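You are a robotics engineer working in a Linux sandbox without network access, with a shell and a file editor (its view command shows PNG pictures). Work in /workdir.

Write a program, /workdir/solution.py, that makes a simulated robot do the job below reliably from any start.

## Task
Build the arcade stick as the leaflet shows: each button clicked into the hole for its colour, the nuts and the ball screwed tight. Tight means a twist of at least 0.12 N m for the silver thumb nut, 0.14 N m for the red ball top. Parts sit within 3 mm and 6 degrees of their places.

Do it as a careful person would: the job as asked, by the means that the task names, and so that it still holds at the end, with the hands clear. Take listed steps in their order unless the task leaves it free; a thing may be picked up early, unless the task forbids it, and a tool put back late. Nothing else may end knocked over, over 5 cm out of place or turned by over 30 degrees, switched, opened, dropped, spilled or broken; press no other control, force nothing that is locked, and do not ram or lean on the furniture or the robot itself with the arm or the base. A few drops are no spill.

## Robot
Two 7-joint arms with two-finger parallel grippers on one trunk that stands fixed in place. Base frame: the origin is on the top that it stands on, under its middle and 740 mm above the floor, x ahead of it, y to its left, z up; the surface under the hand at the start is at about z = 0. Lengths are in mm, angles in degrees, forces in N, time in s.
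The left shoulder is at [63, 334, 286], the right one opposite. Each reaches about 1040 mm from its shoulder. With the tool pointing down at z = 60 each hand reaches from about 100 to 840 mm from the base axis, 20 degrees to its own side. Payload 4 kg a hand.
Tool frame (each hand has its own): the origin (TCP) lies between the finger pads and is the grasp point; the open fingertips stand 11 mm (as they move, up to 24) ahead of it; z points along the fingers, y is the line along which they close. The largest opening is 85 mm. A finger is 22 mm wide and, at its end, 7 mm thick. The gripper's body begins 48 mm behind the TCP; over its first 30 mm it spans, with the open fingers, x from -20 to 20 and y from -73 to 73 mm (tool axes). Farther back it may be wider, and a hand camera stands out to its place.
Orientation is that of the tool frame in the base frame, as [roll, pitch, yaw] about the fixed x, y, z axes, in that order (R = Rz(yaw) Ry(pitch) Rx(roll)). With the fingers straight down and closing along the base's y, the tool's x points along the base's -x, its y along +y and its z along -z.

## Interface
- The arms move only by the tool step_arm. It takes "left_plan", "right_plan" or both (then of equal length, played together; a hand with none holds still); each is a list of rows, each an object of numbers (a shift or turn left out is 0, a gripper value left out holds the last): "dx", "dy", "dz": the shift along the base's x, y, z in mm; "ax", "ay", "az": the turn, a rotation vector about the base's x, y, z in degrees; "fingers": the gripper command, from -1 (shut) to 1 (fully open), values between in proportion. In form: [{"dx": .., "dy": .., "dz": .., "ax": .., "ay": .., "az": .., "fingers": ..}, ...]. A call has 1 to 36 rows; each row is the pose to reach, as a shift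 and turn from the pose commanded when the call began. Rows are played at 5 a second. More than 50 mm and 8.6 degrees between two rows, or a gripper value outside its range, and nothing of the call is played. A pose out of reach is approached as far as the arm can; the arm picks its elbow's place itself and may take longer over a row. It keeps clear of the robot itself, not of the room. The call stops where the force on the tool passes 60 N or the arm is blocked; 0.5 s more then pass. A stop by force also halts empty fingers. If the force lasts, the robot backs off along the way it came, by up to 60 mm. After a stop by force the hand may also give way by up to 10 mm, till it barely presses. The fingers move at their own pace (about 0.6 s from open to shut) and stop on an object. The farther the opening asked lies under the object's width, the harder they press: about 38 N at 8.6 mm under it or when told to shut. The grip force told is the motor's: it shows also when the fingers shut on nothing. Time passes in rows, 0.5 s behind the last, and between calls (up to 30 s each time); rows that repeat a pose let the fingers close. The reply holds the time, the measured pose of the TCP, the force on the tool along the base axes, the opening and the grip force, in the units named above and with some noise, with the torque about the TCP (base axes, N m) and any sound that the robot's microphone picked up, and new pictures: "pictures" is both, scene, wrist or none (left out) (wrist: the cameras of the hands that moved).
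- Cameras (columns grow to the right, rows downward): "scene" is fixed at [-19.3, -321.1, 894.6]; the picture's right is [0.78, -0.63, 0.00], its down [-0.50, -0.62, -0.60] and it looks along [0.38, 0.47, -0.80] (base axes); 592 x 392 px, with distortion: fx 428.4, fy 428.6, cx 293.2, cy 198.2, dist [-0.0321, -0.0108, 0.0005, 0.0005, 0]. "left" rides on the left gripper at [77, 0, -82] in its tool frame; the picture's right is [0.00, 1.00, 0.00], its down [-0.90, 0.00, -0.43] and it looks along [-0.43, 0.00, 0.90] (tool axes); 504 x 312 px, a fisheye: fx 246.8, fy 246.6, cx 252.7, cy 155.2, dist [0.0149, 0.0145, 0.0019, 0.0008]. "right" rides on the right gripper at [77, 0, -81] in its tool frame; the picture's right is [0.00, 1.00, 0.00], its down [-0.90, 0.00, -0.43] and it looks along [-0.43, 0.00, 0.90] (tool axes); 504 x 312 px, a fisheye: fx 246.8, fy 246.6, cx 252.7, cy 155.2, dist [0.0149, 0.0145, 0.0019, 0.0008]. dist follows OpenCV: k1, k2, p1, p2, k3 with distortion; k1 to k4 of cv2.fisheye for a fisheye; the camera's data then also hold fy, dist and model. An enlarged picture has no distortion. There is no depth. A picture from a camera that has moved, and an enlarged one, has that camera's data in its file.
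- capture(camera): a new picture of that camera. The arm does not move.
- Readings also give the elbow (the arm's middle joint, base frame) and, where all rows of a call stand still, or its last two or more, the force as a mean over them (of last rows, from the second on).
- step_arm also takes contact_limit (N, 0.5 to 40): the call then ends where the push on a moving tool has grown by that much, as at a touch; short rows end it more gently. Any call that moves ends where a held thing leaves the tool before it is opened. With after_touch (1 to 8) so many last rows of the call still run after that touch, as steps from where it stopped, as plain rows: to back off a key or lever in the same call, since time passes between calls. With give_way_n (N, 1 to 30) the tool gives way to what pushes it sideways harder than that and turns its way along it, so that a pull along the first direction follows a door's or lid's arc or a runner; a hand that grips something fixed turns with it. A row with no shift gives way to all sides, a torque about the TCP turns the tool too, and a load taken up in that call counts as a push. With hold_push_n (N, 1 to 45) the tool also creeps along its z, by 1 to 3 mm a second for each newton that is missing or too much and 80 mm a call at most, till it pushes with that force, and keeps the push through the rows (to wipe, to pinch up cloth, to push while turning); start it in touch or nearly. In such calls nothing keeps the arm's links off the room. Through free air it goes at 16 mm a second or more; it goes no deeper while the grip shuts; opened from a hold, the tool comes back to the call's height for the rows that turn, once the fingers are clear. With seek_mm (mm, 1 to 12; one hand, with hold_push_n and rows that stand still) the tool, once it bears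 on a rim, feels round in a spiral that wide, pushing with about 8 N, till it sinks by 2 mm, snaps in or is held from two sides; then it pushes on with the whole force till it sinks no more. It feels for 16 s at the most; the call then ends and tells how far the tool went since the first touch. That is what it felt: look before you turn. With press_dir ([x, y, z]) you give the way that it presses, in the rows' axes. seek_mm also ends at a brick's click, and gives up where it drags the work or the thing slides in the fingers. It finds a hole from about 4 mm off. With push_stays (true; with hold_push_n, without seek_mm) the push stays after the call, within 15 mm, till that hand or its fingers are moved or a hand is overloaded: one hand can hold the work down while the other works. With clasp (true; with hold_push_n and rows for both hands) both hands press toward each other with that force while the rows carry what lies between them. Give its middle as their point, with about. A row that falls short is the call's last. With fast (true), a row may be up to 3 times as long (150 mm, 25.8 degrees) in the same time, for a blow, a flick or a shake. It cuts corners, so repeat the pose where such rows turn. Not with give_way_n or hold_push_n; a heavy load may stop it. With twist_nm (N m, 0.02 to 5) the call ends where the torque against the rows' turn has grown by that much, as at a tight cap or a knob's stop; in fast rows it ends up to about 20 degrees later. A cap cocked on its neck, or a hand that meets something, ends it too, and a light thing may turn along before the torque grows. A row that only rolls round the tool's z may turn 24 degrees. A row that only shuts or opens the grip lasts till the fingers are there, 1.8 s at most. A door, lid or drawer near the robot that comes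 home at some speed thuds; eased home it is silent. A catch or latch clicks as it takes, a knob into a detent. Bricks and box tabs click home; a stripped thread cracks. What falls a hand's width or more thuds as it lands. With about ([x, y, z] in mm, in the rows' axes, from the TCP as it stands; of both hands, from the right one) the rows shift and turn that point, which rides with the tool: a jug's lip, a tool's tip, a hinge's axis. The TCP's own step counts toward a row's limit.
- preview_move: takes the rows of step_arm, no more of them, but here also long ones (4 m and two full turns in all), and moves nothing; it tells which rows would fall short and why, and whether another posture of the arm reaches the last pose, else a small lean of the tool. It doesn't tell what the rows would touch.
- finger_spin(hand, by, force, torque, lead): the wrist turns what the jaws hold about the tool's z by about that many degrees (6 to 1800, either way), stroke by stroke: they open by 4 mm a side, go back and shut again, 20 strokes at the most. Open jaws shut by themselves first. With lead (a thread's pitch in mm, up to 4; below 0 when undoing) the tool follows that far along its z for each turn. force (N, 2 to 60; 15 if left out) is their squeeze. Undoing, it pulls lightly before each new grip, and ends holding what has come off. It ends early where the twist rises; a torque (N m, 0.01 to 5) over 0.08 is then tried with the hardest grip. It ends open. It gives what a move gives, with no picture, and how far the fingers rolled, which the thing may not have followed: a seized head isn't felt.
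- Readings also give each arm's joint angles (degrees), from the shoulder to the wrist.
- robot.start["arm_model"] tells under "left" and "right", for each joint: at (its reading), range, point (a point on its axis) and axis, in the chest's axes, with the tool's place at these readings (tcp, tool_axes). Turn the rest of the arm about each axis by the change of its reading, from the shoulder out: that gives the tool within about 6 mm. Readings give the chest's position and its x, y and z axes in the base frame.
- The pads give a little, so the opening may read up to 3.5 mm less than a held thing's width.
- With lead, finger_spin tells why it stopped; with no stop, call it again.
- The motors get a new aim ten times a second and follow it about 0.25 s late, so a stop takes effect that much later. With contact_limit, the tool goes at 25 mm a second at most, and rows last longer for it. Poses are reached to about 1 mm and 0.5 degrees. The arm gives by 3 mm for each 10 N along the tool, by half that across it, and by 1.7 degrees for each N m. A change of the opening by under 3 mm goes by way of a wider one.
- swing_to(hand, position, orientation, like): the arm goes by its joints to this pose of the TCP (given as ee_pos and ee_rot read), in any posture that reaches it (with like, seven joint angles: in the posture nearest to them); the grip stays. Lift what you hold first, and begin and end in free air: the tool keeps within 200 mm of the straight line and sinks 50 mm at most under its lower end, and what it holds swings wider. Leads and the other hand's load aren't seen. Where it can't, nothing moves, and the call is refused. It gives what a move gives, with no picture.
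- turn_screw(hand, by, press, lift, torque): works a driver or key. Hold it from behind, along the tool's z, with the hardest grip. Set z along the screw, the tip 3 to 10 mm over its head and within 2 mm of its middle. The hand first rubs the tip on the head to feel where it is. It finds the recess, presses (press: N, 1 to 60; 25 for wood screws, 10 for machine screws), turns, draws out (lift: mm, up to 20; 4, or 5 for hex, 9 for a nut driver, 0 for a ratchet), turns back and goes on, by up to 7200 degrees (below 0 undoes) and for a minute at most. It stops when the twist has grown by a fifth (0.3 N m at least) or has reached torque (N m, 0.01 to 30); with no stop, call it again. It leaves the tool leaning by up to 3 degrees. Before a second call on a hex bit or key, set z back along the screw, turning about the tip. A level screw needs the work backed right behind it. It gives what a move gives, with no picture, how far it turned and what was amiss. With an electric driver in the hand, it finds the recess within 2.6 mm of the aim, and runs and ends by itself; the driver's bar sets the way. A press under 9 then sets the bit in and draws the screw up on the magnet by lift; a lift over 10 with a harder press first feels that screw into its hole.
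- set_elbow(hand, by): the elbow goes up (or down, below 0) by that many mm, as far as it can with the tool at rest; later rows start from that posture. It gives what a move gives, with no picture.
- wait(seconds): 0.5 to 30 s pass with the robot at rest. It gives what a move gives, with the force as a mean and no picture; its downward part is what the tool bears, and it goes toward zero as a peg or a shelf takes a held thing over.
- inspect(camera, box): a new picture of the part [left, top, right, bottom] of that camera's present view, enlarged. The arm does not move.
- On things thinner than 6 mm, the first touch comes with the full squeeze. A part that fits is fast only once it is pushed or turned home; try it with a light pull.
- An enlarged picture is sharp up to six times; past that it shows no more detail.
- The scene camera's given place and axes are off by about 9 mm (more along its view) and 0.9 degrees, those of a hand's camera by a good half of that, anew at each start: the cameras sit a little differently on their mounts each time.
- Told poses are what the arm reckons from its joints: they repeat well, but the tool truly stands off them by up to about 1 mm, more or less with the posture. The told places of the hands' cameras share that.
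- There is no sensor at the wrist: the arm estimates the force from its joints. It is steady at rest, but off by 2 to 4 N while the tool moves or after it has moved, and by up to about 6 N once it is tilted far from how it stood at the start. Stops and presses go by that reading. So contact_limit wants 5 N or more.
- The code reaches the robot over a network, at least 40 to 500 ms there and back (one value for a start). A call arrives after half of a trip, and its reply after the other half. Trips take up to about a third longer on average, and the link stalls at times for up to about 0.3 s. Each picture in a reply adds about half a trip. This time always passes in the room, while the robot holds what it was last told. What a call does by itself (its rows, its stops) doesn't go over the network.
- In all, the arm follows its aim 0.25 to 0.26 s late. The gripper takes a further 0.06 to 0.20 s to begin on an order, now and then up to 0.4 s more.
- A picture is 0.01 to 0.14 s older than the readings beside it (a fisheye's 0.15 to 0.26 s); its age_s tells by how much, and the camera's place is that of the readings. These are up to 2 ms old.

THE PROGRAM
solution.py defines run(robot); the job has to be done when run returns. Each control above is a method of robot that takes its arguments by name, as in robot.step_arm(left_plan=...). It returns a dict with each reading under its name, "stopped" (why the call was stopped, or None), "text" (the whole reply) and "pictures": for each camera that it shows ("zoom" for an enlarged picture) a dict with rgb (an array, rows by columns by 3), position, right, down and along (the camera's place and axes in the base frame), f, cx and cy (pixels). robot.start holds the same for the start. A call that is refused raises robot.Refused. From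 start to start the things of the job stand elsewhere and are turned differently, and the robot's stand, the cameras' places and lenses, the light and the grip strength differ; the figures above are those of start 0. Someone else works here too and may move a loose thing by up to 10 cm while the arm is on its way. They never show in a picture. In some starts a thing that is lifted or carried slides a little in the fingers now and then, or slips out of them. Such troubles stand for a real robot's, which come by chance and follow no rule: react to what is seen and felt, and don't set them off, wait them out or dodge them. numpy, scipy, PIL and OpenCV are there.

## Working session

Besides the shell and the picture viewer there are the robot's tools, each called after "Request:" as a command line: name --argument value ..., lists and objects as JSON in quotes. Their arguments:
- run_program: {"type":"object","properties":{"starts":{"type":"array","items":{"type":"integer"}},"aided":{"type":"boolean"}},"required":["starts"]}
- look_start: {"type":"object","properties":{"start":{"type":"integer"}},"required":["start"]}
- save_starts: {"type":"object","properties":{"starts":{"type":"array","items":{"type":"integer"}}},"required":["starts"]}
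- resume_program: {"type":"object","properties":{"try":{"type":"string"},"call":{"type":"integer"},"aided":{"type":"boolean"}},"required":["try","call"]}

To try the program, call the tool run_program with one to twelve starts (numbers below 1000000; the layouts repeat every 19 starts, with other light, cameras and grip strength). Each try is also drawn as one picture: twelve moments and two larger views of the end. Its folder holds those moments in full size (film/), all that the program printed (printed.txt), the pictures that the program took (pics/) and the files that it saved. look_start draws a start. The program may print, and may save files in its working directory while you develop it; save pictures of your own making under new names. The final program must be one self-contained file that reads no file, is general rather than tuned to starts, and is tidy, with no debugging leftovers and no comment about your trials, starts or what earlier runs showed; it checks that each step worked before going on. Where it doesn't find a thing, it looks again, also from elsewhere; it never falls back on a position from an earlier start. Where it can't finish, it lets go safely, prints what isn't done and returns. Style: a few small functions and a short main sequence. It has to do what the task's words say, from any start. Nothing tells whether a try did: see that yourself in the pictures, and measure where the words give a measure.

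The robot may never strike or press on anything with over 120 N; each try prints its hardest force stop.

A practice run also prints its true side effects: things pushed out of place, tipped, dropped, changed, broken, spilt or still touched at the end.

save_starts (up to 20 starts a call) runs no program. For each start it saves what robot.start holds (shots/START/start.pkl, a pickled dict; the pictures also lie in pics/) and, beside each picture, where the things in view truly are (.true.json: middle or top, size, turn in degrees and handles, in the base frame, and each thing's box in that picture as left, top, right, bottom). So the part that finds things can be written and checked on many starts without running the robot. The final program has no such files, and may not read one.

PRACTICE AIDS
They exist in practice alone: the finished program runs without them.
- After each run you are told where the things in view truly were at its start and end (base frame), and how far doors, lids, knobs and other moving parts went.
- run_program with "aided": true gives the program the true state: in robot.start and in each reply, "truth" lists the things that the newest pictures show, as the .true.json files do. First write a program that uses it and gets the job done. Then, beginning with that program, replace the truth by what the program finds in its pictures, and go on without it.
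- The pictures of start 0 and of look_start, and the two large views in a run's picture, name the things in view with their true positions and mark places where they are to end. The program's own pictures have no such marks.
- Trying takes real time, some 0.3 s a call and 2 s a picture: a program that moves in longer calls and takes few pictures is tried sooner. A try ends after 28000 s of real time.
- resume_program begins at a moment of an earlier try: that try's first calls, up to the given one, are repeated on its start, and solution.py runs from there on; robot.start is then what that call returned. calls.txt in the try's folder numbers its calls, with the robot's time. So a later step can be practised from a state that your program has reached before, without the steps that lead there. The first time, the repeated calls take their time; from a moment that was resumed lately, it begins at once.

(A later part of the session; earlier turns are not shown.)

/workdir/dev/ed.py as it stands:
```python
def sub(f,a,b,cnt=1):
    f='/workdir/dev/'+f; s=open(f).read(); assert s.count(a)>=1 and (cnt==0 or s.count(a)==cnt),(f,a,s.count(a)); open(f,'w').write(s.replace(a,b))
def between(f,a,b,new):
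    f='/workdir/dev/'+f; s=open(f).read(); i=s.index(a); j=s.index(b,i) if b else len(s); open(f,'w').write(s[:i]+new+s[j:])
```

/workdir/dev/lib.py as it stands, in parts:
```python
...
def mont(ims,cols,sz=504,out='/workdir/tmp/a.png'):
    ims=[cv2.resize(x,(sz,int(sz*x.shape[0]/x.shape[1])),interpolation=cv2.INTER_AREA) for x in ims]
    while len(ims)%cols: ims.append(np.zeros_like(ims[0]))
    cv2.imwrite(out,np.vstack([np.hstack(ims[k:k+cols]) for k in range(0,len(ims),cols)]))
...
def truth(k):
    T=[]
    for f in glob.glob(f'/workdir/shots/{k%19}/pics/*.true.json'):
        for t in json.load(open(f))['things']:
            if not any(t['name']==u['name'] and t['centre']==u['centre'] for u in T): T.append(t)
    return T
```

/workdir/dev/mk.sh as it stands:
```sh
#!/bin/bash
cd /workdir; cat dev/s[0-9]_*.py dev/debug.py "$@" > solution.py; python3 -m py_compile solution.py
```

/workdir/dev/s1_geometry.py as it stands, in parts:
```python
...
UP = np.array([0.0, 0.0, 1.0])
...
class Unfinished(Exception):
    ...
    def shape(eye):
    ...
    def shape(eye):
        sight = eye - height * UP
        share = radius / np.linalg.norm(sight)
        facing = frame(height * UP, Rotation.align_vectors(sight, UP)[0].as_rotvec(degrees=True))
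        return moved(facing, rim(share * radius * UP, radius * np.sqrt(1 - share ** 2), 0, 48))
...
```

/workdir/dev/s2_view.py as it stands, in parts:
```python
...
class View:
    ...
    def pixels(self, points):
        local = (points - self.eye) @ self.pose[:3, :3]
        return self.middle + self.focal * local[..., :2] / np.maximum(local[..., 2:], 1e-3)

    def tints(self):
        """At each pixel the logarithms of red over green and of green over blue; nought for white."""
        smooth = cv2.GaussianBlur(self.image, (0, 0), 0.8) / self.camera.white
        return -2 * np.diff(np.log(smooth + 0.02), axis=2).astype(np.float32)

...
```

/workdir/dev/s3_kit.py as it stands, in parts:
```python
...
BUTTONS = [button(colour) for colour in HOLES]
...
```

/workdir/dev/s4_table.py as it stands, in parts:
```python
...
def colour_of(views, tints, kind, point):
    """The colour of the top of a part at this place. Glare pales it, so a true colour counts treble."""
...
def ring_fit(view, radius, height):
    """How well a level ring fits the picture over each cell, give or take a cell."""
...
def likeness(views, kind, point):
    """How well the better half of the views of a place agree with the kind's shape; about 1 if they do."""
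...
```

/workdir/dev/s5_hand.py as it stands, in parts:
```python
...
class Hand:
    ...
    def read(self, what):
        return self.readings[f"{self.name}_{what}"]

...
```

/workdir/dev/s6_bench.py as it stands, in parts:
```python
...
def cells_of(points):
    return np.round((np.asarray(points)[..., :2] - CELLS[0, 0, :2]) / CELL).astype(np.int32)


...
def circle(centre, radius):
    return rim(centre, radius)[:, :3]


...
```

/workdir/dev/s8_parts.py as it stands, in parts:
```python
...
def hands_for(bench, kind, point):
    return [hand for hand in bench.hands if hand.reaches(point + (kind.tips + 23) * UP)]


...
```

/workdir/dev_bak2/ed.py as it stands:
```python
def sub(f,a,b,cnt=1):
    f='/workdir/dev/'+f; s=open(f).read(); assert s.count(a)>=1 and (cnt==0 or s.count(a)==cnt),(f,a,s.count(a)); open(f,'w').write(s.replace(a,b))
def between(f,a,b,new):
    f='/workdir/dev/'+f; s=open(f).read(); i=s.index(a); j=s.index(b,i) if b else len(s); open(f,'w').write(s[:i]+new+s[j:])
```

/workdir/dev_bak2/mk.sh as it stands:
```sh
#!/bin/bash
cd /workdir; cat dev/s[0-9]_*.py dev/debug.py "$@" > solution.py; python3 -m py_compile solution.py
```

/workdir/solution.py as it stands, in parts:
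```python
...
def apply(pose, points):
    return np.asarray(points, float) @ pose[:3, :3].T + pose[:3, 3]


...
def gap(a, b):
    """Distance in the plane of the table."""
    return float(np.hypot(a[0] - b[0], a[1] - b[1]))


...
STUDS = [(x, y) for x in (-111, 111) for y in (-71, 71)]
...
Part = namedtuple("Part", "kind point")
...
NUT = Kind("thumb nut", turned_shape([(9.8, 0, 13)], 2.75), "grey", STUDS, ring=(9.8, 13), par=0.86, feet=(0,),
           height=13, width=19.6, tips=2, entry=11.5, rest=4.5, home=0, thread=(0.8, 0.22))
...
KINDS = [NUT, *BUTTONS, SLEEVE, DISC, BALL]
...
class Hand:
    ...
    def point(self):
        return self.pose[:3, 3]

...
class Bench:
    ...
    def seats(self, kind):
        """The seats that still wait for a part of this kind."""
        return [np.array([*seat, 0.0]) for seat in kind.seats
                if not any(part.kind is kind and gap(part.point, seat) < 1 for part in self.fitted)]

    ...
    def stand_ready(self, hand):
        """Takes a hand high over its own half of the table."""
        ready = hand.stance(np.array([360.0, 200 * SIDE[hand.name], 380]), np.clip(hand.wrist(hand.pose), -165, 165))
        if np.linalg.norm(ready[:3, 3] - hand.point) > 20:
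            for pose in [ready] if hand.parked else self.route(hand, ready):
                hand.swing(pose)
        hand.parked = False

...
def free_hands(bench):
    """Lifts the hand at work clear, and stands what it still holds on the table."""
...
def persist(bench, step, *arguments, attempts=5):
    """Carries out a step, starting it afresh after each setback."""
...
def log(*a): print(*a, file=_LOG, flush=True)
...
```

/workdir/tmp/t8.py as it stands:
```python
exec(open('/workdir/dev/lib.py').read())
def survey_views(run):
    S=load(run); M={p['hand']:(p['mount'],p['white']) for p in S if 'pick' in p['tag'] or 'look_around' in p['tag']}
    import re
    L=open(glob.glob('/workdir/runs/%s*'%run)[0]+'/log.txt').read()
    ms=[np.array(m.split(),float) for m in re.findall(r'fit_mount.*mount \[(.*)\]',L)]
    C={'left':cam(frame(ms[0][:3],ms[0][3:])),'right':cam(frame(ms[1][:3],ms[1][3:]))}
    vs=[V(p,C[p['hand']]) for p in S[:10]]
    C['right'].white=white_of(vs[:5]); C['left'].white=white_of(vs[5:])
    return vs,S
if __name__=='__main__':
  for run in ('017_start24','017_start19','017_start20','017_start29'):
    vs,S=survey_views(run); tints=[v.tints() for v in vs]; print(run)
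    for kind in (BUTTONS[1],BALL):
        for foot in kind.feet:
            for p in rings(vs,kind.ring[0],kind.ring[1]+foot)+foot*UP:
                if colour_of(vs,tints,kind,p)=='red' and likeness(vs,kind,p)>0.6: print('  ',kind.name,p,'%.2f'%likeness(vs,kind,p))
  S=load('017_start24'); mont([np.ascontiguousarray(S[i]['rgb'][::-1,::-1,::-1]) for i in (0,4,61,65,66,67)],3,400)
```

View /workdir/tmp/a.png

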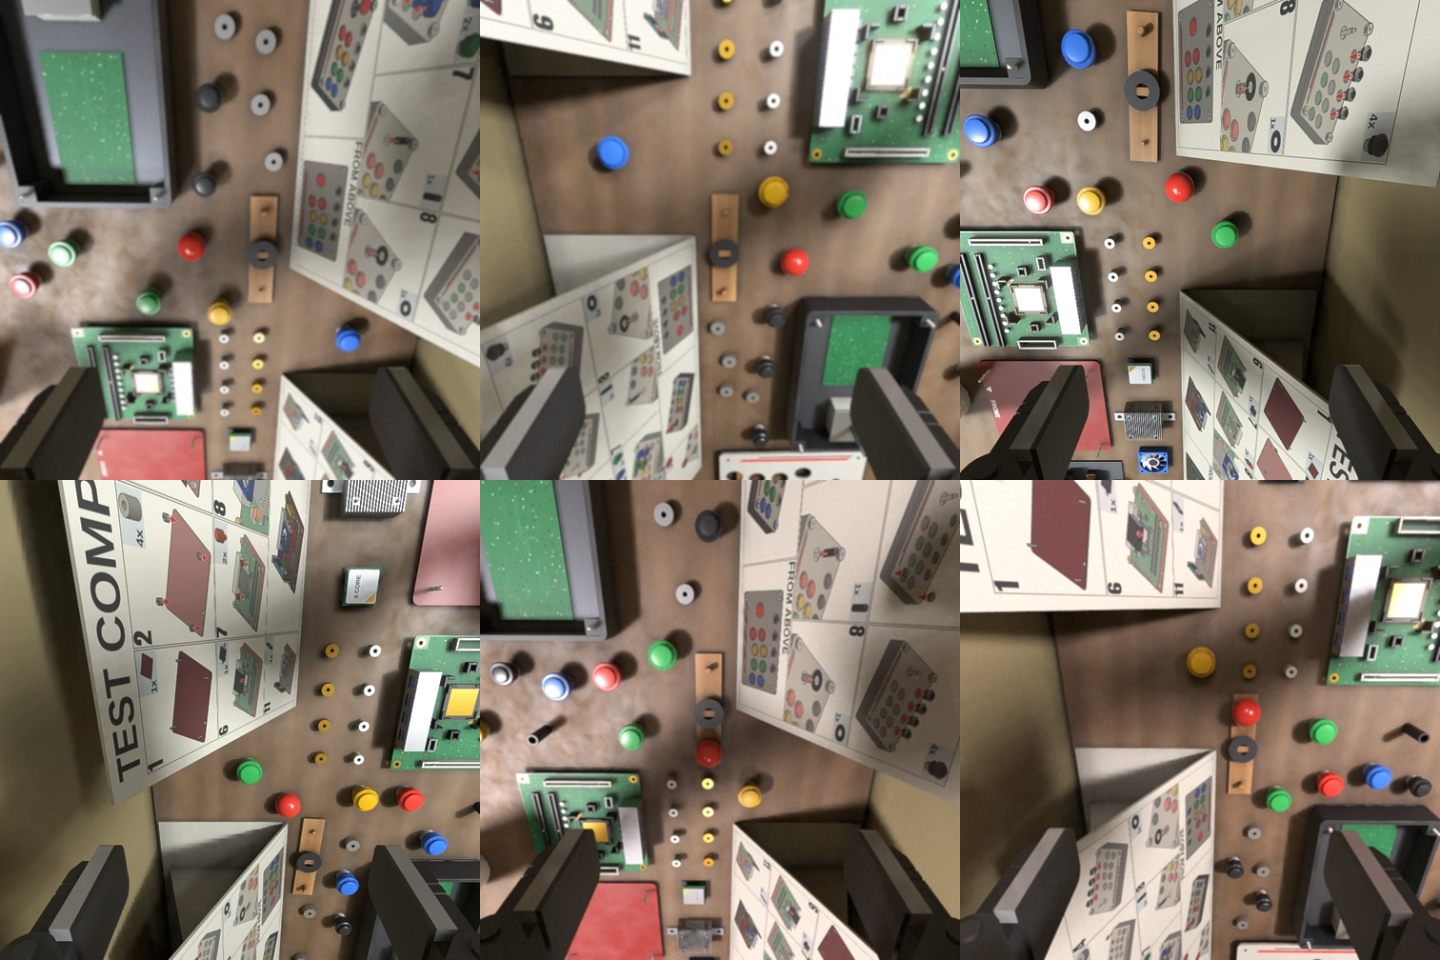

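```bash
cd /workdir; cat > tmp/t10.py <<'E'
__name__='x'; exec(open('/workdir/tmp/t8.py').read())
ims=[]
vs,S=survey_views('017_start29'); p=np.array([-47,85,0.]); k=BUTTONS[2]
for i,v in enumerate(vs):
    u=v.pixels(p+17*UP)
    if 0<u[0]<v.rgb.shape[1] and 0<u[1]<v.rgb.shape[0]:
        im=np.ascontiguousarray(v.rgb[:,:,::-1]); cv2.circle(im,tuple(int(a) for a in u),25,(0,255,255),1); ims.append(im)
        c=cells_of(p); print(i,u,ring_fit(v,*k.ring)[c[1]-2:c[1]+3,c[0]-2:c[0]+3].max())
print(likeness(vs,k,p),colour_of(vs,[v.tints() for v in vs],k,p))
mont(ims,3,480)
for k in range(19):
    print(k,[(t['name'][:3],[int(a) for a in t['centre'][:2]]) for t in truth(k) if t['centre'][0]<75])
E
python3 tmp/t10.py
```

```text
2 [110.15 415.26] 4.712655407495358e-17
5 [279.17 411.42] 0.8625584010159117
0.0 yellow
0 []
1 []
2 []
3 []
4 []
5 [('gre', [47, 119])]
6 []
7 []
8 [('red', [46, -85])]
9 [('blu', [72, -231])]
10 [('red', [70, 86]), ('yel', [-47, 85])]
11 []
12 []
13 []
14 []
15 [('yel', [52, 115])]
16 []
17 [('red', [50, -182])]
18 [('red', [66, -131])]
```

View /workdir/tmp/a.png

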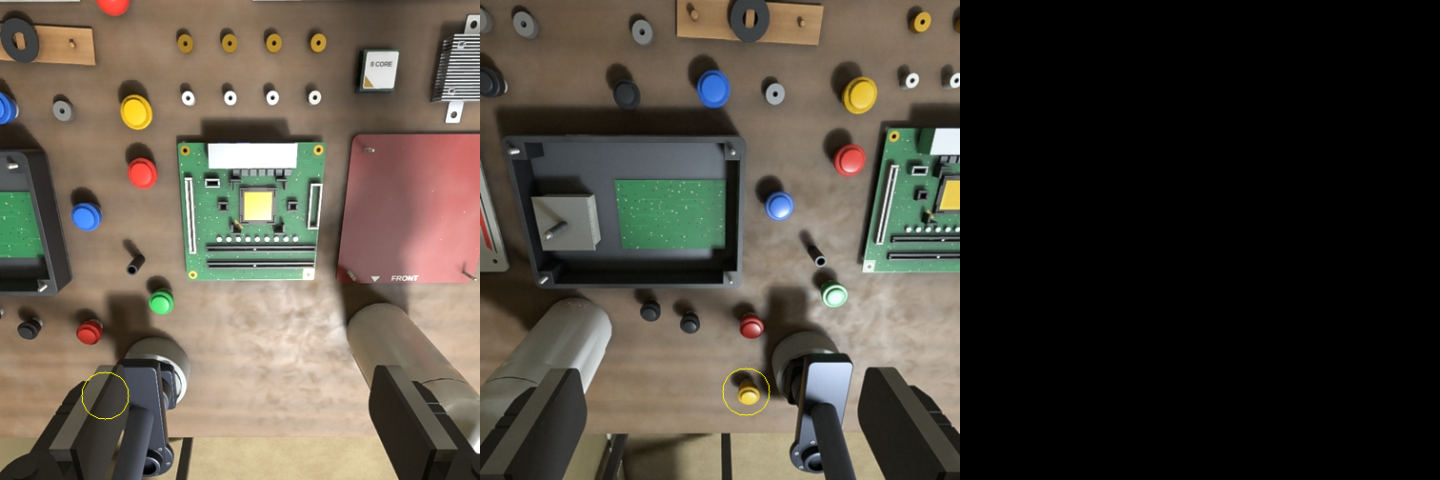

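```bash
cd /workdir; python3 - <<'E'
exec(open('/workdir/dev/ed.py').read())
between('s7_panel.py','SURVEY =','def survey','''SURVEY = {"right": [(480, -20, -90), (270, -20, -90), (250, 50, 180), (250, -130, 180), (330, -170, 90), (520, -170, 90)],
          "left": [(250, 130, 180), (260, -40, 180), (270, 60, 90), (480, 60, 90), (470, 300, 90), (260, 300, 90)]}


''')
E
cat > dev/e9.py <<'E'

def build(bench):
    for hand in sorted(bench.hands, key=lambda hand: abs(hand.point[1])):
        bench.stand_ready(hand)
    persist(bench, mount_panel, attempts=4)
    def room(s): return min(gap(apply(bench.case, (*s[:2], 0)), c) for c in ((60, 330), (60, -330), (0, 0)))
    cramped = min(map(room, STUDS)) < 150
    log('ROOM', [round(room(s)) for s in STUDS])
    def go(*a, **k):
        try: persist(bench, *a, **k)
        except Unfinished as e: log('!! GAVE UP', e); print('gave up', e); free_hands(bench)
    for kind in ([NUT] if cramped else KINDS[1:]):
        for seat in sorted(bench.seats(kind), key=lambda seat: len(hands_for(bench, kind, apply(bench.case, seat)))):
            go(fit, Part(kind, seat), attempts=3)
        for part in sorted([p for p in bench.fitted if p.kind is kind and kind.thread], key=lambda p: room(p.point))[:2]:
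            go(tighten, part, attempts=2)
E
dev/mk.sh dev/e9.py; python3 -m pyflakes solution.py 2>&1 | head
```

```text
python3.13: No module named pyflakes
```

Request:
run_program --starts '[38,39,40,41,42,44,45,46,47,48,51,53]' --aided true

```text
start 38: the program ran to its end; ended at 1296 s after 617 calls; force stops 0; side effects: none; picture: runs/021_start38/film.png
truly, at the start (base frame, mm): arcade stick case middle [272.0, 144.0, 47.0], turned -90.0 degrees; button panel middle [327.0, 384.0, 16.0], turned 0.0 degrees; lever sleeve middle [247.0, -98.0, 21.0], turned 10.0 degrees; dust disc middle [464.0, -70.0, 15.0], turned -90.0 degrees; silver thumb nut middle [489.0, 394.0, 7.0], turned -120.0 degrees; silver thumb nut middle [445.0, 256.0, 7.0], turned -66.0 degrees; silver thumb nut middle [420.0, 138.0, 7.0], turned 25.0 degrees; silver thumb nut middle [439.0, 65.0, 7.0], turned 164.0 degrees; red arcade button middle [344.0, -23.0, 17.0], turned -16.0 degrees; red arcade button middle [106.0, -22.0, 17.0], turned -165.0 degrees; yellow arcade button middle [159.0, -95.0, 17.0], turned -28.0 degrees; yellow arcade button middle [521.0, -184.0, 17.0], turned 141.0 degrees; green arcade button middle [412.0, 2.0, 17.0], turned -86.0 degrees; green arcade button middle [366.0, -99.0, 17.0], turned -173.0 degrees; blue arcade button middle [281.0, -35.0, 17.0], turned -69.0 degrees; blue arcade button middle [112.0, 79.0, 17.0], turned -4.0 degrees
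truly, at the end (base frame, mm): arcade stick case middle [272.0, 144.0, 47.0], turned -90.0 degrees; button panel middle [271.0, 144.0, 50.0], turned -90.0 degrees; lever sleeve middle [263.0, 224.0, 61.0], turned -128.0 degrees; dust disc middle [262.0, 224.0, 53.0], turned -53.0 degrees; silver thumb nut middle [489.0, 394.0, 7.0], turned -120.0 degrees; silver thumb nut middle [445.0, 256.0, 7.0], turned -66.0 degrees; silver thumb nut middle [420.0, 138.0, 7.0], turned 25.0 degrees; silver thumb nut middle [439.0, 65.0, 7.0], turned 164.0 degrees; red arcade button middle [236.0, 163.0, 45.0], turned -68.0 degrees; red arcade button middle [277.0, 164.0, 45.0], turned -166.0 degrees; yellow arcade button middle [159.0, -95.0, 17.0], turned -28.0 degrees; yellow arcade button middle [289.0, 124.0, 45.0], turned -173.0 degrees; green arcade button middle [289.0, 84.0, 45.0], turned 83.0 degrees; green arcade button middle [248.0, 83.0, 45.0], turned -176.0 degrees; blue arcade button middle [242.0, 43.0, 45.0], turned -42.0 degrees; blue arcade button middle [283.0, 44.0, 45.0], turned 32.0 degrees
Trying again: the black button is not where it was
Trying again: the black button is not where it was
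Trying again: the black button is not where it was
Trying again: the black button is not where it was
Trying again: the black button is not where it was
Trying again: the black button is not where it was
gave up the black button is not where it was
Trying again: the yellow button is not where it was
Trying again: no yellow button is to be seen within reach
Trying again: no yellow button is to be seen within reach
gave up no yellow button is to be seen within reach
Trying again: the case is not where it was
Trying again: the case is not where it was
Trying again: the case is not where it was
gave up the case is not where it was
The arcade stick is built.

start 39: the program ran to its end; ended at 1028 s after 477 calls; force stops 0; side effects: none; picture: runs/021_start39/film.png
truly, at the start (base frame, mm): arcade stick case middle [322.0, 94.0, 47.0], turned -90.0 degrees; button panel middle [390.0, 342.0, 16.0], turned 1.0 degrees; lever sleeve middle [184.0, 0.0, 21.0], turned 162.0 degrees; dust disc middle [512.0, -97.0, 15.0], turned -90.0 degrees; silver thumb nut middle [465.0, 141.0, 7.0], turned -86.0 degrees; silver thumb nut middle [507.0, 129.0, 7.0], turned -96.0 degrees; silver thumb nut middle [520.0, 15.0, 7.0], turned 84.0 degrees; silver thumb nut middle [503.0, 73.0, 7.0], turned -160.0 degrees; red arcade button middle [109.0, -153.0, 17.0], turned 166.0 degrees; red arcade button middle [205.0, -137.0, 17.0], turned 17.0 degrees; yellow arcade button middle [127.0, -38.0, 17.0], turned 79.0 degrees; yellow arcade button middle [457.0, -175.0, 17.0], turned -109.0 degrees; green arcade button middle [264.0, -93.0, 17.0], turned -15.0 degrees; green arcade button middle [364.0, -160.0, 17.0], turned -103.0 degrees; blue arcade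 button middle [636.0, -216.0, 17.0], turned -17.0 degrees; blue arcade button middle [203.0, -69.0, 17.0], turned 110.0 degrees
truly, at the end (base frame, mm): arcade stick case middle [322.0, 94.0, 47.0], turned -90.0 degrees; button panel middle [323.0, 94.0, 50.0], turned -90.0 degrees; lever sleeve middle [313.0, 173.0, 61.0], turned -162.0 degrees; dust disc middle [314.0, 173.0, 53.0], turned -42.0 degrees; silver thumb nut middle [465.0, 141.0, 7.0], turned -86.0 degrees; silver thumb nut middle [507.0, 129.0, 7.0], turned -96.0 degrees; silver thumb nut middle [520.0, 15.0, 7.0], turned 84.0 degrees; silver thumb nut middle [503.0, 73.0, 7.0], turned -160.0 degrees; red arcade button middle [287.0, 114.0, 45.0], turned -167.0 degrees; red arcade button middle [328.0, 114.0, 45.0], turned 37.0 degrees; yellow arcade button middle [341.0, 74.0, 45.0], turned 101.0 degrees; yellow arcade button middle [300.0, 74.0, 45.0], turned -179.0 degrees; green arcade button middle [300.0, 34.0, 45.0], turned 14.0 degrees; green arcade button middle [341.0, 34.0, 45.0], turned -45.0 degrees; blue arcade button middle [294.0, -6.0, 45.0], turned -64.0 degrees; blue arcade button middle [335.0, -6.0, 45.0], turned 144.0 degrees
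Trying again: the case is not where it was
Trying again: the case is not where it was
Trying again: the case is not where it was
gave up the case is not where it was
The arcade stick is built.

start 40: the program ran to its end; ended at 1103 s after 342 calls; force stops 0; side effects: none; picture: runs/021_start40/film.png
truly, at the start (base frame, mm): arcade stick case middle [233.0, 161.0, 47.0], turned 3.0 degrees; button panel middle [300.0, 366.0, 16.0], turned 5.0 degrees; lever sleeve middle [497.0, 54.0, 21.0], turned 141.0 degrees; dust disc middle [511.0, -52.0, 15.0], turned -93.0 degrees; silver thumb nut middle [479.0, 263.0, 7.0], turned -96.0 degrees; silver thumb nut middle [476.0, 156.0, 7.0], turned 43.0 degrees; silver thumb nut middle [391.0, -40.0, 7.0], turned 175.0 degrees; silver thumb nut middle [340.0, -43.0, 7.0], turned 170.0 degrees; red arcade button middle [107.0, -65.0, 17.0], turned -52.0 degrees; red arcade button middle [190.0, -50.0, 17.0], turned 4.0 degrees; yellow arcade button middle [374.0, 13.0, 17.0], turned -68.0 degrees; yellow arcade button middle [455.0, -14.0, 17.0], turned 105.0 degrees; green arcade button middle [304.0, 10.0, 17.0], turned -17.0 degrees; green arcade button middle [262.0, -58.0, 17.0], turned -107.0 degrees; blue arcade button middle [618.0, -126.0, 17.0], turned 96.0 degrees; blue arcade button middle [224.0, 20.0, 17.0], turned 12.0 degrees
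truly, at the end (base frame, mm): arcade stick case middle [232.0, 160.0, 47.0], turned 3.0 degrees; button panel middle [232.0, 160.0, 50.0], turned 3.0 degrees; lever sleeve middle [497.0, 54.0, 21.0], turned 141.0 degrees; dust disc middle [511.0, -52.0, 15.0], turned -93.0 degrees; silver thumb nut middle [339.0, 237.0, 63.0], turned -90.0 degrees; silver thumb nut middle [347.0, 95.0, 63.0], turned 52.0 degrees; silver thumb nut middle [125.0, 83.0, 58.0], turned -146.0 degrees; silver thumb nut middle [118.0, 225.0, 58.0], turned 47.0 degrees; red arcade button middle [107.0, -65.0, 17.0], turned -52.0 degrees; red arcade button middle [190.0, -50.0, 17.0], turned 4.0 degrees; yellow arcade button middle [374.0, 13.0, 17.0], turned -68.0 degrees; yellow arcade button middle [455.0, -14.0, 17.0], turned 105.0 degrees; green arcade button middle [304.0, 10.0, 17.0], turned -17.0 degrees; green arcade button middle [262.0, -58.0, 17.0], turned -107.0 degrees; blue arcade button middle [618.0, -126.0, 17.0], turned 96.0 degrees; blue arcade button middle [224.0, 20.0, 17.0], turned 12.0 degrees
Trying again: the thumb nut is not in its place
The arcade stick is built.

start 41: the program ran to its end; ended at 1476 s after 582 calls; force stops 0; side effects: none; picture: runs/021_start41/film.png
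truly, at the start (base frame, mm): arcade stick case middle [320.0, 145.0, 47.0], turned -86.0 degrees; button panel middle [371.0, 386.0, 16.0], turned 0.0 degrees; lever sleeve middle [560.0, -167.0, 21.0], turned -102.0 degrees; dust disc middle [513.0, -53.0, 15.0], turned -93.0 degrees; silver thumb nut middle [505.0, 258.0, 7.0], turned -115.0 degrees; silver thumb nut middle [484.0, 204.0, 7.0], turned -68.0 degrees; silver thumb nut middle [453.0, 5.0, 7.0], turned 127.0 degrees; silver thumb nut middle [521.0, 55.0, 7.0], turned 120.0 degrees; red arcade button middle [392.0, -115.0, 17.0], turned -95.0 degrees; red arcade button middle [271.0, -84.0, 17.0], turned 38.0 degrees; yellow arcade button middle [154.0, -130.0, 17.0], turned 2.0 degrees; yellow arcade button middle [443.0, -61.0, 17.0], turned -91.0 degrees; green arcade button middle [362.0, -29.0, 17.0], turned -78.0 degrees; green arcade button middle [329.0, -112.0, 17.0], turned -10.0 degrees; blue arcade button middle [635.0, -159.0, 17.0], turned 102.0 degrees; blue arcade button middle [102.0, 46.0, 17.0], turned 160.0 degrees
truly, at the end (base frame, mm): arcade stick case middle [320.0, 145.0, 47.0], turned -86.0 degrees; button panel middle [320.0, 145.0, 50.0], turned -86.0 degrees; lever sleeve middle [307.0, 225.0, 61.0], turned 175.0 degrees; dust disc middle [420.0, -41.0, 1.0], turned 39.0 degrees; silver thumb nut middle [505.0, 258.0, 7.0], turned -115.0 degrees; silver thumb nut middle [484.0, 204.0, 7.0], turned -68.0 degrees; silver thumb nut middle [453.0, 5.0, 7.0], turned 127.0 degrees; silver thumb nut middle [521.0, 55.0, 7.0], turned 120.0 degrees; red arcade button middle [324.0, 166.0, 45.0], turned -67.0 degrees; red arcade button middle [283.0, 163.0, 45.0], turned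 -4.0 degrees; yellow arcade button middle [298.0, 124.0, 45.0], turned 39.0 degrees; yellow arcade button middle [339.0, 127.0, 45.0], turned -9.0 degrees; green arcade button middle [165.0, 110.0, 17.0], turned 28.0 degrees; green arcade button middle [300.0, 84.0, 45.0], turned -12.0 degrees; blue arcade button middle [635.0, -159.0, 17.0], turned 102.0 degrees; blue arcade button middle [297.0, 44.0, 45.0], turned -129.0 degrees
Trying again: the black button is not where it was
Trying again: the case is not where it was
Trying again: the case is not where it was
Trying again: the case is not where it was
gave up the case is not where it was
Trying again: the case is not where it was
Trying again: the case is not where it was
Trying again: the case is not where it was
gave up the case is not where it was
Trying again: the case is not where it was
Trying again: the case is not where it was
Trying again: the case is not where it was
gave up the case is not where it was
Trying again: the case is not where it was
Trying again: the case is not where it was
Trying again: the case is not where it was
gave up the case is not where it was
The arcade stick is built.

start 42: the program did not end by itself; ended at 1040 s after 453 calls; force stops 0; side effects: stick sleeve is still touched; picture: runs/021_start42/film.png
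truly, at the start (base frame, mm): arcade stick case middle [322.0, 144.0, 47.0], turned -90.0 degrees; button panel middle [341.0, 382.0, 16.0], turned 4.0 degrees; lever sleeve middle [326.0, -15.0, 21.0], turned 36.0 degrees; dust disc middle [513.0, -37.0, 15.0], turned -92.0 degrees; silver thumb nut middle [511.0, 265.0, 7.0], turned -12.0 degrees; silver thumb nut middle [192.0, 6.0, 7.0], turned -129.0 degrees; silver thumb nut middle [457.0, 255.0, 7.0], turned 15.0 degrees; silver thumb nut middle [515.0, 190.0, 7.0], turned -28.0 degrees; red arcade button middle [369.0, -109.0, 17.0], turned -96.0 degrees; red arcade button middle [253.0, -49.0, 17.0], turned -35.0 degrees; yellow arcade button middle [120.0, -15.0, 17.0], turned 96.0 degrees; yellow arcade button middle [599.0, -111.0, 17.0], turned 150.0 degrees; green arcade button middle [377.0, -45.0, 17.0], turned -111.0 degrees; green arcade button middle [111.0, 37.0, 17.0], turned 178.0 degrees; blue arcade button middle [447.0, -13.0, 17.0], turned 2.0 degrees; blue arcade button middle [310.0, -113.0, 17.0], turned -109.0 degrees
truly, at the end (base frame, mm): arcade stick case middle [322.0, 144.0, 47.0], turned -90.0 degrees; button panel middle [322.0, 143.0, 50.0], turned -90.0 degrees; lever sleeve middle [323.0, 144.0, 278.0], turned -167.0 degrees; dust disc middle [513.0, -37.0, 15.0], turned -92.0 degrees; silver thumb nut middle [511.0, 265.0, 7.0], turned -12.0 degrees; silver thumb nut middle [192.0, 6.0, 7.0], turned -129.0 degrees; silver thumb nut middle [457.0, 255.0, 7.0], turned 15.0 degrees; silver thumb nut middle [515.0, 190.0, 7.0], turned -28.0 degrees; red arcade button middle [328.0, 163.0, 45.0], turned -68.0 degrees; red arcade button middle [287.0, 163.0, 45.0],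 turned -85.0 degrees; yellow arcade button middle [300.0, 123.0, 45.0], turned 35.0 degrees; yellow arcade button middle [341.0, 123.0, 45.0], turned -175.0 degrees; green arcade button middle [300.0, 83.0, 45.0], turned -170.0 degrees; green arcade button middle [341.0, 83.0, 45.0], turned -86.0 degrees; blue arcade button middle [294.0, 43.0, 45.0], turned -26.0 degrees; blue arcade button middle [335.0, 43.0, 45.0], turned -65.0 degrees
Trying again: the green button is not where it was
Trying again: the sleeve is not where it was
Trying again: the case is not where it was

start 44: the program ran to its end; ended at 1309 s after 532 calls; force stops 0; side effects: none; picture: runs/021_start44/film.png
truly, at the start (base frame, mm): arcade stick case middle [272.0, 94.0, 47.0], turned -90.0 degrees; button panel middle [298.0, 339.0, 16.0], turned -1.0 degrees; lever sleeve middle [474.0, -163.0, 27.0], turned -137.0 degrees; dust disc middle [462.0, -96.0, 15.0], turned -90.0 degrees; silver thumb nut middle [427.0, 15.0, 7.0], turned 86.0 degrees; silver thumb nut middle [400.0, 193.0, 7.0], turned -65.0 degrees; silver thumb nut middle [406.0, 71.0, 7.0], turned -66.0 degrees; silver thumb nut middle [452.0, 58.0, 7.0], turned -99.0 degrees; red arcade button middle [338.0, -82.0, 17.0], turned 83.0 degrees; red arcade button middle [117.0, -72.0, 17.0], turned 64.0 degrees; yellow arcade button middle [82.0, 25.0, 17.0], turned 21.0 degrees; yellow arcade button middle [527.0, -213.0, 17.0], turned -22.0 degrees; green arcade button middle [201.0, -137.0, 17.0], turned 130.0 degrees; green arcade button middle [349.0, -164.0, 17.0], turned -49.0 degrees; blue arcade button middle [406.0, -79.0, 17.0], turned -110.0 degrees; blue arcade button middle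 [98.0, -171.0, 17.0], turned 91.0 degrees
truly, at the end (base frame, mm): arcade stick case middle [272.0, 94.0, 47.0], turned -90.0 degrees; button panel middle [273.0, 93.0, 50.0], turned -90.0 degrees; lever sleeve middle [472.0, -167.0, 27.0], turned -135.0 degrees; dust disc middle [120.0, 140.0, 1.0], turned 142.0 degrees; silver thumb nut middle [427.0, 15.0, 7.0], turned 86.0 degrees; silver thumb nut middle [400.0, 193.0, 7.0], turned -65.0 degrees; silver thumb nut middle [406.0, 71.0, 7.0], turned -66.0 degrees; silver thumb nut middle [452.0, 58.0, 7.0], turned -99.0 degrees; red arcade button middle [279.0, 113.0, 45.0], turned 103.0 degrees; red arcade button middle [238.0, 113.0, 45.0], turned -51.0 degrees; yellow arcade button middle [250.0, 73.0, 45.0], turned 14.0 degrees; yellow arcade button middle [291.0, 73.0, 45.0], turned 9.0 degrees; green arcade button middle [250.0, 33.0, 45.0], turned -178.0 degrees; green arcade button middle [291.0, 33.0, 45.0], turned 8.0 degrees; blue arcade button middle [244.0, -7.0, 45.0], turned -85.0 degrees; blue arcade button middle [98.0, -171.0, 17.0], turned 91.0 degrees
Trying again: the case is not where it was
Trying again: the case is not where it was
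Trying again: the case is not where it was
gave up the case is not where it was
Trying again: the sleeve is not where it was
Trying again: the sleeve is not where it was
Trying again: the sleeve is not where it was
gave up the sleeve is not where it was
Trying again: the case is not where it was
Trying again: the case is not where it was
Trying again: the case is not where it was
gave up the case is not where it was
Trying again: the case is not where it was
Trying again: the case is not where it was
Trying again: the case is not where it was
gave up the case is not where it was
The arcade stick is built.

start 45: the program ran to its end; ended at 892 s after 270 calls; force stops 0; side effects: none; picture: runs/021_start45/film.png
truly, at the start (base frame, mm): arcade stick case middle [238.0, 48.0, 47.0], turned -1.0 degrees; button panel middle [327.0, 333.0, 16.0], turned 0.0 degrees; lever sleeve middle [265.0, -150.0, 21.0], turned -126.0 degrees; dust disc middle [462.0, -97.0, 15.0], turned -90.0 degrees; silver thumb nut middle [330.0, 216.0, 7.0], turned 41.0 degrees; silver thumb nut middle [462.0, 206.0, 7.0], turned -36.0 degrees; silver thumb nut middle [458.0, 103.0, 7.0], turned -20.0 degrees; silver thumb nut middle [464.0, 40.0, 7.0], turned -126.0 degrees; red arcade button middle [324.0, -142.0, 17.0], turned -96.0 degrees; red arcade button middle [164.0, -88.0, 17.0], turned -142.0 degrees; yellow arcade button middle [393.0, 175.0, 17.0], turned -170.0 degrees; yellow arcade button middle [529.0, -236.0, 17.0], turned -128.0 degrees; green arcade button middle [338.0, -85.0, 17.0], turned 67.0 degrees; green arcade button middle [140.0, -153.0, 17.0], turned -90.0 degrees; blue arcade button middle [401.0, -73.0, 17.0], turned -79.0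 degrees; blue arcade button middle [206.0, -165.0, 17.0], turned -8.0 degrees
truly, at the end (base frame, mm): arcade stick case middle [238.0, 45.0, 47.0], turned -3.0 degrees; button panel middle [238.0, 45.0, 50.0], turned -3.0 degrees; lever sleeve middle [265.0, -150.0, 21.0], turned -126.0 degrees; dust disc middle [462.0, -97.0, 15.0], turned -90.0 degrees; silver thumb nut middle [352.0, 110.0, 63.0], turned 167.0 degrees; silver thumb nut middle [130.0, 122.0, 58.0], turned 19.0 degrees; silver thumb nut middle [123.0, -20.0, 58.0], turned 133.0 degrees; silver thumb nut middle [345.0, -31.0, 63.0], turned -137.0 degrees; red arcade button middle [324.0, -142.0, 17.0], turned -96.0 degrees; red arcade button middle [164.0, -88.0, 17.0], turned -142.0 degrees; yellow arcade button middle [393.0, 175.0, 17.0], turned -170.0 degrees; yellow arcade button middle [529.0, -236.0, 17.0], turned -128.0 degrees; green arcade button middle [338.0, -85.0, 17.0], turned 67.0 degrees; green arcade button middle [140.0, -153.0, 17.0], turned -90.0 degrees; blue arcade button middle [401.0, -73.0, 17.0], turned -79.0 degrees; blue arcade button middle [206.0, -165.0, 17.0], turned -8.0 degrees
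Trying again: the thumb nut is not in its place
The arcade stick is built.

start 46: the program ran to its end; ended at 1511 s after 602 calls; force stops 0; side effects: none; picture: runs/021_start46/film.png
truly, at the start (base frame, mm): arcade stick case middle [322.0, 158.0, 47.0], turned -90.0 degrees; button panel middle [377.0, 387.0, 16.0], turned 0.0 degrees; lever sleeve middle [517.0, -89.0, 27.0], turned 22.0 degrees; dust disc middle [505.0, -42.0, 15.0], turned -90.0 degrees; silver thumb nut middle [513.0, 258.0, 7.0], turned -99.0 degrees; silver thumb nut middle [515.0, 208.0, 7.0], turned -54.0 degrees; silver thumb nut middle [449.0, 202.0, 7.0], turned -159.0 degrees; silver thumb nut middle [607.0, -125.0, 7.0], turned -32.0 degrees; red arcade button middle [46.0, -85.0, 17.0], turned 68.0 degrees; red arcade button middle [150.0, 100.0, 17.0], turned 179.0 degrees; yellow arcade button middle [324.0, -25.0, 17.0], turned -95.0 degrees; yellow arcade button middle [251.0, -88.0, 17.0], turned 56.0 degrees; green arcade button middle [380.0, -18.0, 17.0], turned -79.0 degrees; green arcade button middle [112.0, -9.0, 17.0], turned 45.0 degrees; blue arcade button middle [452.0, -39.0, 17.0], turned -85.0 degrees; blue arcade button middle [181.0, -63.0, 17.0], turned -80.0 degrees
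truly, at the end (base frame, mm): arcade stick case middle [322.0, 158.0, 47.0], turned -90.0 degrees; button panel middle [322.0, 157.0, 50.0], turned -89.0 degrees; lever sleeve middle [517.0, -89.0, 27.0], turned 22.0 degrees; dust disc middle [433.0, -39.0, 1.0], turned 54.0 degrees; silver thumb nut middle [513.0, 258.0, 7.0], turned -99.0 degrees; silver thumb nut middle [515.0, 208.0, 7.0], turned -54.0 degrees; silver thumb nut middle [449.0, 202.0, 7.0], turned -159.0 degrees; silver thumb nut middle [607.0, -125.0, 7.0], turned -32.0 degrees; red arcade button middle [287.0, 177.0, 45.0], turned 128.0 degrees; red arcade button middle [328.0, 177.0, 45.0], turned -142.0 degrees; yellow arcade button middle [340.0, 137.0, 45.0], turned 0.0 degrees; yellow arcade button middle [299.0, 137.0, 45.0], turned 83.0 degrees; green arcade button middle [165.0, 94.0, 17.0], turned 113.0 degrees; green arcade button middle [300.0, 97.0, 45.0], turned 68.0 degrees; blue arcade button middle [335.0, 57.0, 45.0], turned -43.0 degrees; blue arcade button middle [360.0, -39.0, 17.0], turned -164.0 degrees
Trying again: the black button is not where it was
Trying again: the case is not where it was
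Trying again: the case is not where it was
Trying again: the case is not where it was
gave up the case is not where it was
Trying again: the case is not where it was
Trying again: the case is not where it was
Trying again: the case is not where it was
gave up the case is not where it was
Trying again: no sleeve is to be seen within reach
Trying again: the sleeve is not where it was
Trying again: the sleeve is not where it was
gave up the sleeve is not where it was
Trying again: the case is not where it was
Trying again: the case is not where it was
Trying again: the case is not where it was
gave up the case is not where it was
Trying again: the case is not where it was
Trying again: the case is not where it was
Trying again: the case is not where it was
gave up the case is not where it was
The arcade stick is built.

start 47: the program did not end by itself; ended at 923 s after 448 calls; force stops 0; side effects: none; picture: runs/021_start47/film.png
truly, at the start (base frame, mm): arcade stick case middle [272.0, 94.0, 47.0], turned -90.0 degrees; button panel middle [324.0, 326.0, 16.0], turned 1.0 degrees; lever sleeve middle [570.0, -166.0, 21.0], turned -133.0 degrees; dust disc middle [462.0, -96.0, 15.0], turned -90.0 degrees; silver thumb nut middle [462.0, 202.0, 7.0], turned -85.0 degrees; silver thumb nut middle [460.0, 159.0, 7.0], turned -77.0 degrees; silver thumb nut middle [459.0, 115.0, 7.0], turned -102.0 degrees; silver thumb nut middle [467.0, 76.0, 7.0], turned -85.0 degrees; red arcade button middle [265.0, -154.0, 17.0], turned 80.0 degrees; red arcade button middle [192.0, -108.0, 17.0], turned -62.0 degrees; yellow arcade button middle [260.0, -81.0, 17.0], turned -97.0 degrees; yellow arcade button middle [136.0, -12.0, 17.0], turned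 92.0 degrees; green arcade button middle [101.0, 172.0, 17.0], turned 51.0 degrees; green arcade button middle [125.0, -79.0, 17.0], turned -7.0 degrees; blue arcade button middle [323.0, -141.0, 17.0], turned 79.0 degrees; blue arcade button middle [72.0, -231.0, 17.0], turned 145.0 degrees
truly, at the end (base frame, mm): arcade stick case middle [272.0, 94.0, 47.0], turned -90.0 degrees; button panel middle [272.0, 93.0, 50.0], turned -90.0 degrees; lever sleeve middle [264.0, 174.0, 61.0], turned -140.0 degrees; dust disc middle [331.0, -100.0, 1.0], turned 32.0 degrees; silver thumb nut middle [462.0, 202.0, 7.0], turned -85.0 degrees; silver thumb nut middle [460.0, 159.0, 7.0], turned -77.0 degrees; silver thumb nut middle [459.0, 115.0, 7.0], turned -102.0 degrees; silver thumb nut middle [467.0, 76.0, 7.0], turned -85.0 degrees; red arcade button middle [237.0, 113.0, 45.0], turned 18.0 degrees; red arcade button middle [278.0, 113.0, 45.0], turned -57.0 degrees; yellow arcade button middle [290.0, 73.0, 45.0], turned -89.0 degrees; yellow arcade button middle [249.0, 73.0, 45.0], turned 80.0 degrees; green arcade button middle [290.0, 33.0, 45.0], turned 160.0 degrees; green arcade button middle [249.0, 33.0, 45.0], turned 10.0 degrees; blue arcade button middle [284.0, -7.0, 45.0], turned 115.0 degrees; blue arcade button middle [243.0, -7.0, 45.0], turned 127.0 degrees
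Trying again: the case is not where it was
Trying again: the case is not where it was

start 48: the program ran to its end; ended at 1166 s after 270 calls; force stops 0; side effects: none; picture: runs/021_start48/film.png
truly, at the start (base frame, mm): arcade stick case middle [226.0, 227.0, 47.0], turned -90.0 degrees; button panel middle [277.0, 483.0, 16.0], turned 0.0 degrees; lever sleeve middle [173.0, 7.0, 21.0], turned 76.0 degrees; dust disc middle [414.0, 99.0, 15.0], turned -93.0 degrees; silver thumb nut middle [415.0, 366.0, 7.0], turned -129.0 degrees; silver thumb nut middle [404.0, 205.0, 7.0], turned 50.0 degrees; silver thumb nut middle [411.0, 320.0, 7.0], turned 5.0 degrees; silver thumb nut middle [350.0, 69.0, 7.0], turned -163.0 degrees; red arcade button middle [285.0, -15.0, 17.0], turned -84.0 degrees; red arcade button middle [70.0, 86.0, 17.0], turned -27.0 degrees; yellow arcade button middle [-47.0, 85.0, 17.0], turned -110.0 degrees; yellow arcade button middle [348.0, -16.0, 17.0], turned 53.0 degrees; green arcade button middle [508.0, -57.0, 17.0], turned -96.0 degrees; green arcade button middle [119.0, -21.0, 17.0], turned -99.0 degrees; blue arcade button middle [354.0, 135.0, 17.0], turned -94.0 degrees; blue arcade button middle [235.0, 59.0, 17.0], turned 18.0 degrees
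truly, at the end (base frame, mm): arcade stick case middle [225.0, 227.0, 47.0], turned -90.0 degrees; button panel middle [225.0, 227.0, 50.0], turned -90.0 degrees; lever sleeve middle [173.0, 7.0, 21.0], turned 76.0 degrees; dust disc middle [414.0, 99.0, 15.0], turned -93.0 degrees; silver thumb nut middle [153.0, 116.0, 58.0], turned 111.0 degrees; silver thumb nut middle [155.0, 338.0, 58.0], turned 167.0 degrees; silver thumb nut middle [295.0, 115.0, 63.0], turned -47.0 degrees; silver thumb nut middle [297.0, 337.0, 63.0], turned -173.0 degrees; red arcade button middle [285.0, -15.0, 17.0], turned -84.0 degrees; red arcade button middle [70.0, 86.0, 17.0], turned -27.0 degrees; yellow arcade button middle [-47.0, 85.0, 17.0], turned -110.0 degrees; yellow arcade button middle [348.0, -16.0, 17.0], turned 53.0 degrees; green arcade button middle [508.0, -57.0, 17.0], turned -96.0 degrees; green arcade button middle [119.0, -21.0, 17.0], turned -99.0 degrees; blue arcade button middle [354.0, 135.0, 17.0], turned -94.0 degrees; blue arcade button middle [235.0, 59.0, 17.0], turned 18.0 degrees
The arcade stick is built.

start 51: the program ran to its end; ended at 1121 s after 270 calls; force stops 0; side effects: none; picture: runs/021_start51/film.png
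truly, at the start (base frame, mm): arcade stick case middle [272.0, 194.0, 47.0], turned -90.0 degrees; button panel middle [311.0, 427.0, 16.0], turned -1.0 degrees; lever sleeve middle [418.0, 208.0, 21.0], turned 97.0 degrees; dust disc middle [458.0, -10.0, 15.0], turned -86.0 degrees; silver thumb nut middle [441.0, 305.0, 7.0], turned -77.0 degrees; silver thumb nut middle [447.0, 246.0, 7.0], turned -92.0 degrees; silver thumb nut middle [470.0, 183.0, 7.0], turned 44.0 degrees; silver thumb nut middle [530.0, -92.0, 7.0], turned 26.0 degrees; red arcade button middle [121.0, 52.0, 17.0], turned 11.0 degrees; red arcade button middle [132.0, 205.0, 17.0], turned -142.0 degrees; yellow arcade button middle [163.0, -36.0, 17.0], turned -124.0 degrees; yellow arcade button middle [583.0, -87.0, 17.0], turned -91.0 degrees; green arcade button middle [321.0, 21.0, 17.0], turned -66.0 degrees; green arcade button middle [222.0, -2.0, 17.0], turned 169.0 degrees; blue arcade button middle [378.0, -53.0, 17.0], turned -53.0 degrees; blue arcade button middle [404.0, 24.0, 17.0], turned -94.0 degrees
truly, at the end (base frame, mm): arcade stick case middle [271.0, 194.0, 47.0], turned -90.0 degrees; button panel middle [271.0, 195.0, 50.0], turned -90.0 degrees; lever sleeve middle [418.0, 208.0, 21.0], turned 97.0 degrees; dust disc middle [458.0, -10.0, 15.0], turned -86.0 degrees; silver thumb nut middle [341.0, 83.0, 63.0], turned -102.0 degrees; silver thumb nut middle [199.0, 83.0, 58.0], turned 113.0 degrees; silver thumb nut middle [342.0, 305.0, 63.0], turned 98.0 degrees; silver thumb nut middle [200.0, 305.0, 58.0], turned 164.0 degrees; red arcade button middle [121.0, 52.0, 17.0], turned 11.0 degrees; red arcade button middle [132.0, 205.0, 17.0], turned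 -142.0 degrees; yellow arcade button middle [163.0, -36.0, 17.0], turned -124.0 degrees; yellow arcade button middle [583.0, -87.0, 17.0], turned -91.0 degrees; green arcade button middle [321.0, 21.0, 17.0], turned -66.0 degrees; green arcade button middle [222.0, -2.0, 17.0], turned 169.0 degrees; blue arcade button middle [378.0, -53.0, 17.0], turned -53.0 degrees; blue arcade button middle [404.0, 24.0, 17.0], turned -94.0 degrees
The arcade stick is built.

start 53: the program did not end by itself; ended at 847 s after 447 calls; force stops 0; side effects: stick ball is still touched; picture: runs/021_start53/film.png
truly, at the start (base frame, mm): arcade stick case middle [322.0, 244.0, 47.0], turned -90.0 degrees; button panel middle [302.0, 487.0, 16.0], turned 3.0 degrees; lever sleeve middle [421.0, 67.0, 21.0], turned -6.0 degrees; dust disc middle [512.0, 54.0, 15.0], turned -90.0 degrees; silver thumb nut middle [505.0, 412.0, 7.0], turned -83.0 degrees; silver thumb nut middle [514.0, 284.0, 7.0], turned -69.0 degrees; silver thumb nut middle [507.0, 198.0, 7.0], turned -85.0 degrees; silver thumb nut middle [511.0, 157.0, 7.0], turned -29.0 degrees; red arcade button middle [393.0, 8.0, 17.0], turned 63.0 degrees; red arcade button middle [328.0, -12.0, 17.0], turned 130.0 degrees; yellow arcade button middle [52.0, 115.0, 17.0], turned 37.0 degrees; yellow arcade button middle [455.0, 204.0, 17.0], turned 128.0 degrees; green arcade button middle [367.0, 72.0, 17.0], turned -83.0 degrees; green arcade button middle [129.0, 206.0, 17.0], turned -82.0 degrees; blue arcade button middle [589.0, -90.0, 17.0], turned 177.0 degrees; blue arcade button middle [161.0, 83.0, 17.0], turned 132.0 degrees
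truly, at the end (base frame, mm): arcade stick case middle [322.0, 244.0, 47.0], turned -90.0 degrees; button panel middle [323.0, 244.0, 50.0], turned -90.0 degrees; lever sleeve middle [314.0, 323.0, 61.0], turned 59.0 degrees; dust disc middle [314.0, 323.0, 53.0], turned -31.0 degrees; silver thumb nut middle [505.0, 412.0, 7.0], turned -83.0 degrees; silver thumb nut middle [514.0, 284.0, 7.0], turned -69.0 degrees; silver thumb nut middle [507.0, 198.0, 7.0], turned -85.0 degrees; silver thumb nut middle [511.0, 157.0, 7.0], turned -29.0 degrees; red arcade button middle [328.0, 264.0, 45.0], turned 93.0 degrees; red arcade button middle [287.0, 264.0, 45.0], turned 31.0 degrees; yellow arcade button middle [300.0, 224.0, 45.0], turned 29.0 degrees; yellow arcade button middle [341.0, 224.0, 45.0], turned 124.0 degrees; green arcade button middle [300.0, 184.0, 45.0], turned -131.0 degrees; green arcade button middle [341.0, 184.0, 45.0], turned 47.0 degrees; blue arcade button middle [294.0, 144.0, 45.0], turned 109.0 degrees; blue arcade button middle [335.0, 144.0, 45.0], turned -124.0 degrees
```

```bash
cd /workdir; for s in 42 47 53; do echo == $s; ls runs/021_start$s; tail -3 runs/021_start$s/printed.txt; tail -3 runs/021_start$s/calls.txt; tail -4 runs/021_start$s/log.txt | cut -c1-200; done; grep -h "^real" runs/021*/log.txt
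```

```text
== 42
calls.txt
film
film.png
log.txt
pics
printed.txt
relief.npy
solution.py
Trying again: the green button is not where it was
Trying again: the sleeve is not where it was
Trying again: the case is not where it was
451 1032.3 s inspect
452 1038.8 s swing_to
453 1039.4 s inspect
#450 swing<travel<view_from r t 1031.7 [322.8, 142.3, 302.2] [179.8, 0.0, 11.0] F [0.2, -0.2, 0.2] w 13.6 41.5 e [176, -134, 640] j3 0 j7 -50  
#451 shot 99 view_from<views_round<check_panel
#452 swing<travel<view_from r t 1038.8 [322.7, 143.1, 302.2] [179.8, 0.0, 111.0] F [-0.1, -0.9, -0.3] w 13.6 41.4 e [179, -136, 640] j3 -2 j7 49  
#453 shot 100 view_from<views_round<check_panel
== 47
calls.txt
film
film.png
log.txt
pics
printed.txt
relief.npy
solution.py
Trying again: the case is not where it was
Trying again: the case is not where it was
446 916.4 s inspect
447 922.5 s swing_to
448 922.7 s inspect
#445 swing<travel<view_from l t 916.2 [272.1, 93.2, 302.0] [-179.8, -0.1, -98.0] F [-2.3, -0.8, -0.6] w 85.2 0.0 e [78, 323, 706] j3 -9 j7 49  
#446 shot 92 view_from<views_round<check_panel
#447 swing<travel<view_from l t 922.5 [272.1, 92.9, 301.7] [-179.9, -0.1, 1.8] F [-1.2, -1.7, 1.6] w 85.2 0.2 e [78, 321, 706] j3 -7 j7 -50  
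#448 shot 93 view_from<views_round<check_panel
== 53
calls.txt
film
film.png
log.txt
pics
printed.txt
relief.npy
solution.py
445 840.5 s inspect
446 846.4 s swing_to
447 846.5 s inspect
#444 swing<travel<view_from r t 840.5 [322.3, 244.6, 302.6] [-179.8, -0.2, 15.4] F [2.3, 1.9, -0.7] w 34.0 40.4 e [202, -43, 558] j3 -3 j7 -51  
#445 shot 92 view_from<views_round<check_panel
#446 swing<travel<view_from r t 846.4 [321.5, 245.0, 301.6] [-179.8, -0.1, 115.4] F [0.3, 0.1, 0.1] w 34.0 40.8 e [200, -39, 556] j3 -1 j7 50  
#447 shot 93 view_from<views_round<check_panel
real 1893.5719509124756 cpu 171.021674638
real 1611.0302150249481 cpu 172.455383068
real 2018.0297961235046 cpu 54.540405617
real 2271.836664915085 cpu 416.453311018
real 2102.9368472099304 cpu 363.444614851
real 1708.5314795970917 cpu 51.005722786
real 2280.617760658264 cpu 432.780508165
real 2110.276444673538 cpu 49.064290393
real 1958.6210350990295 cpu 49.627591533
```

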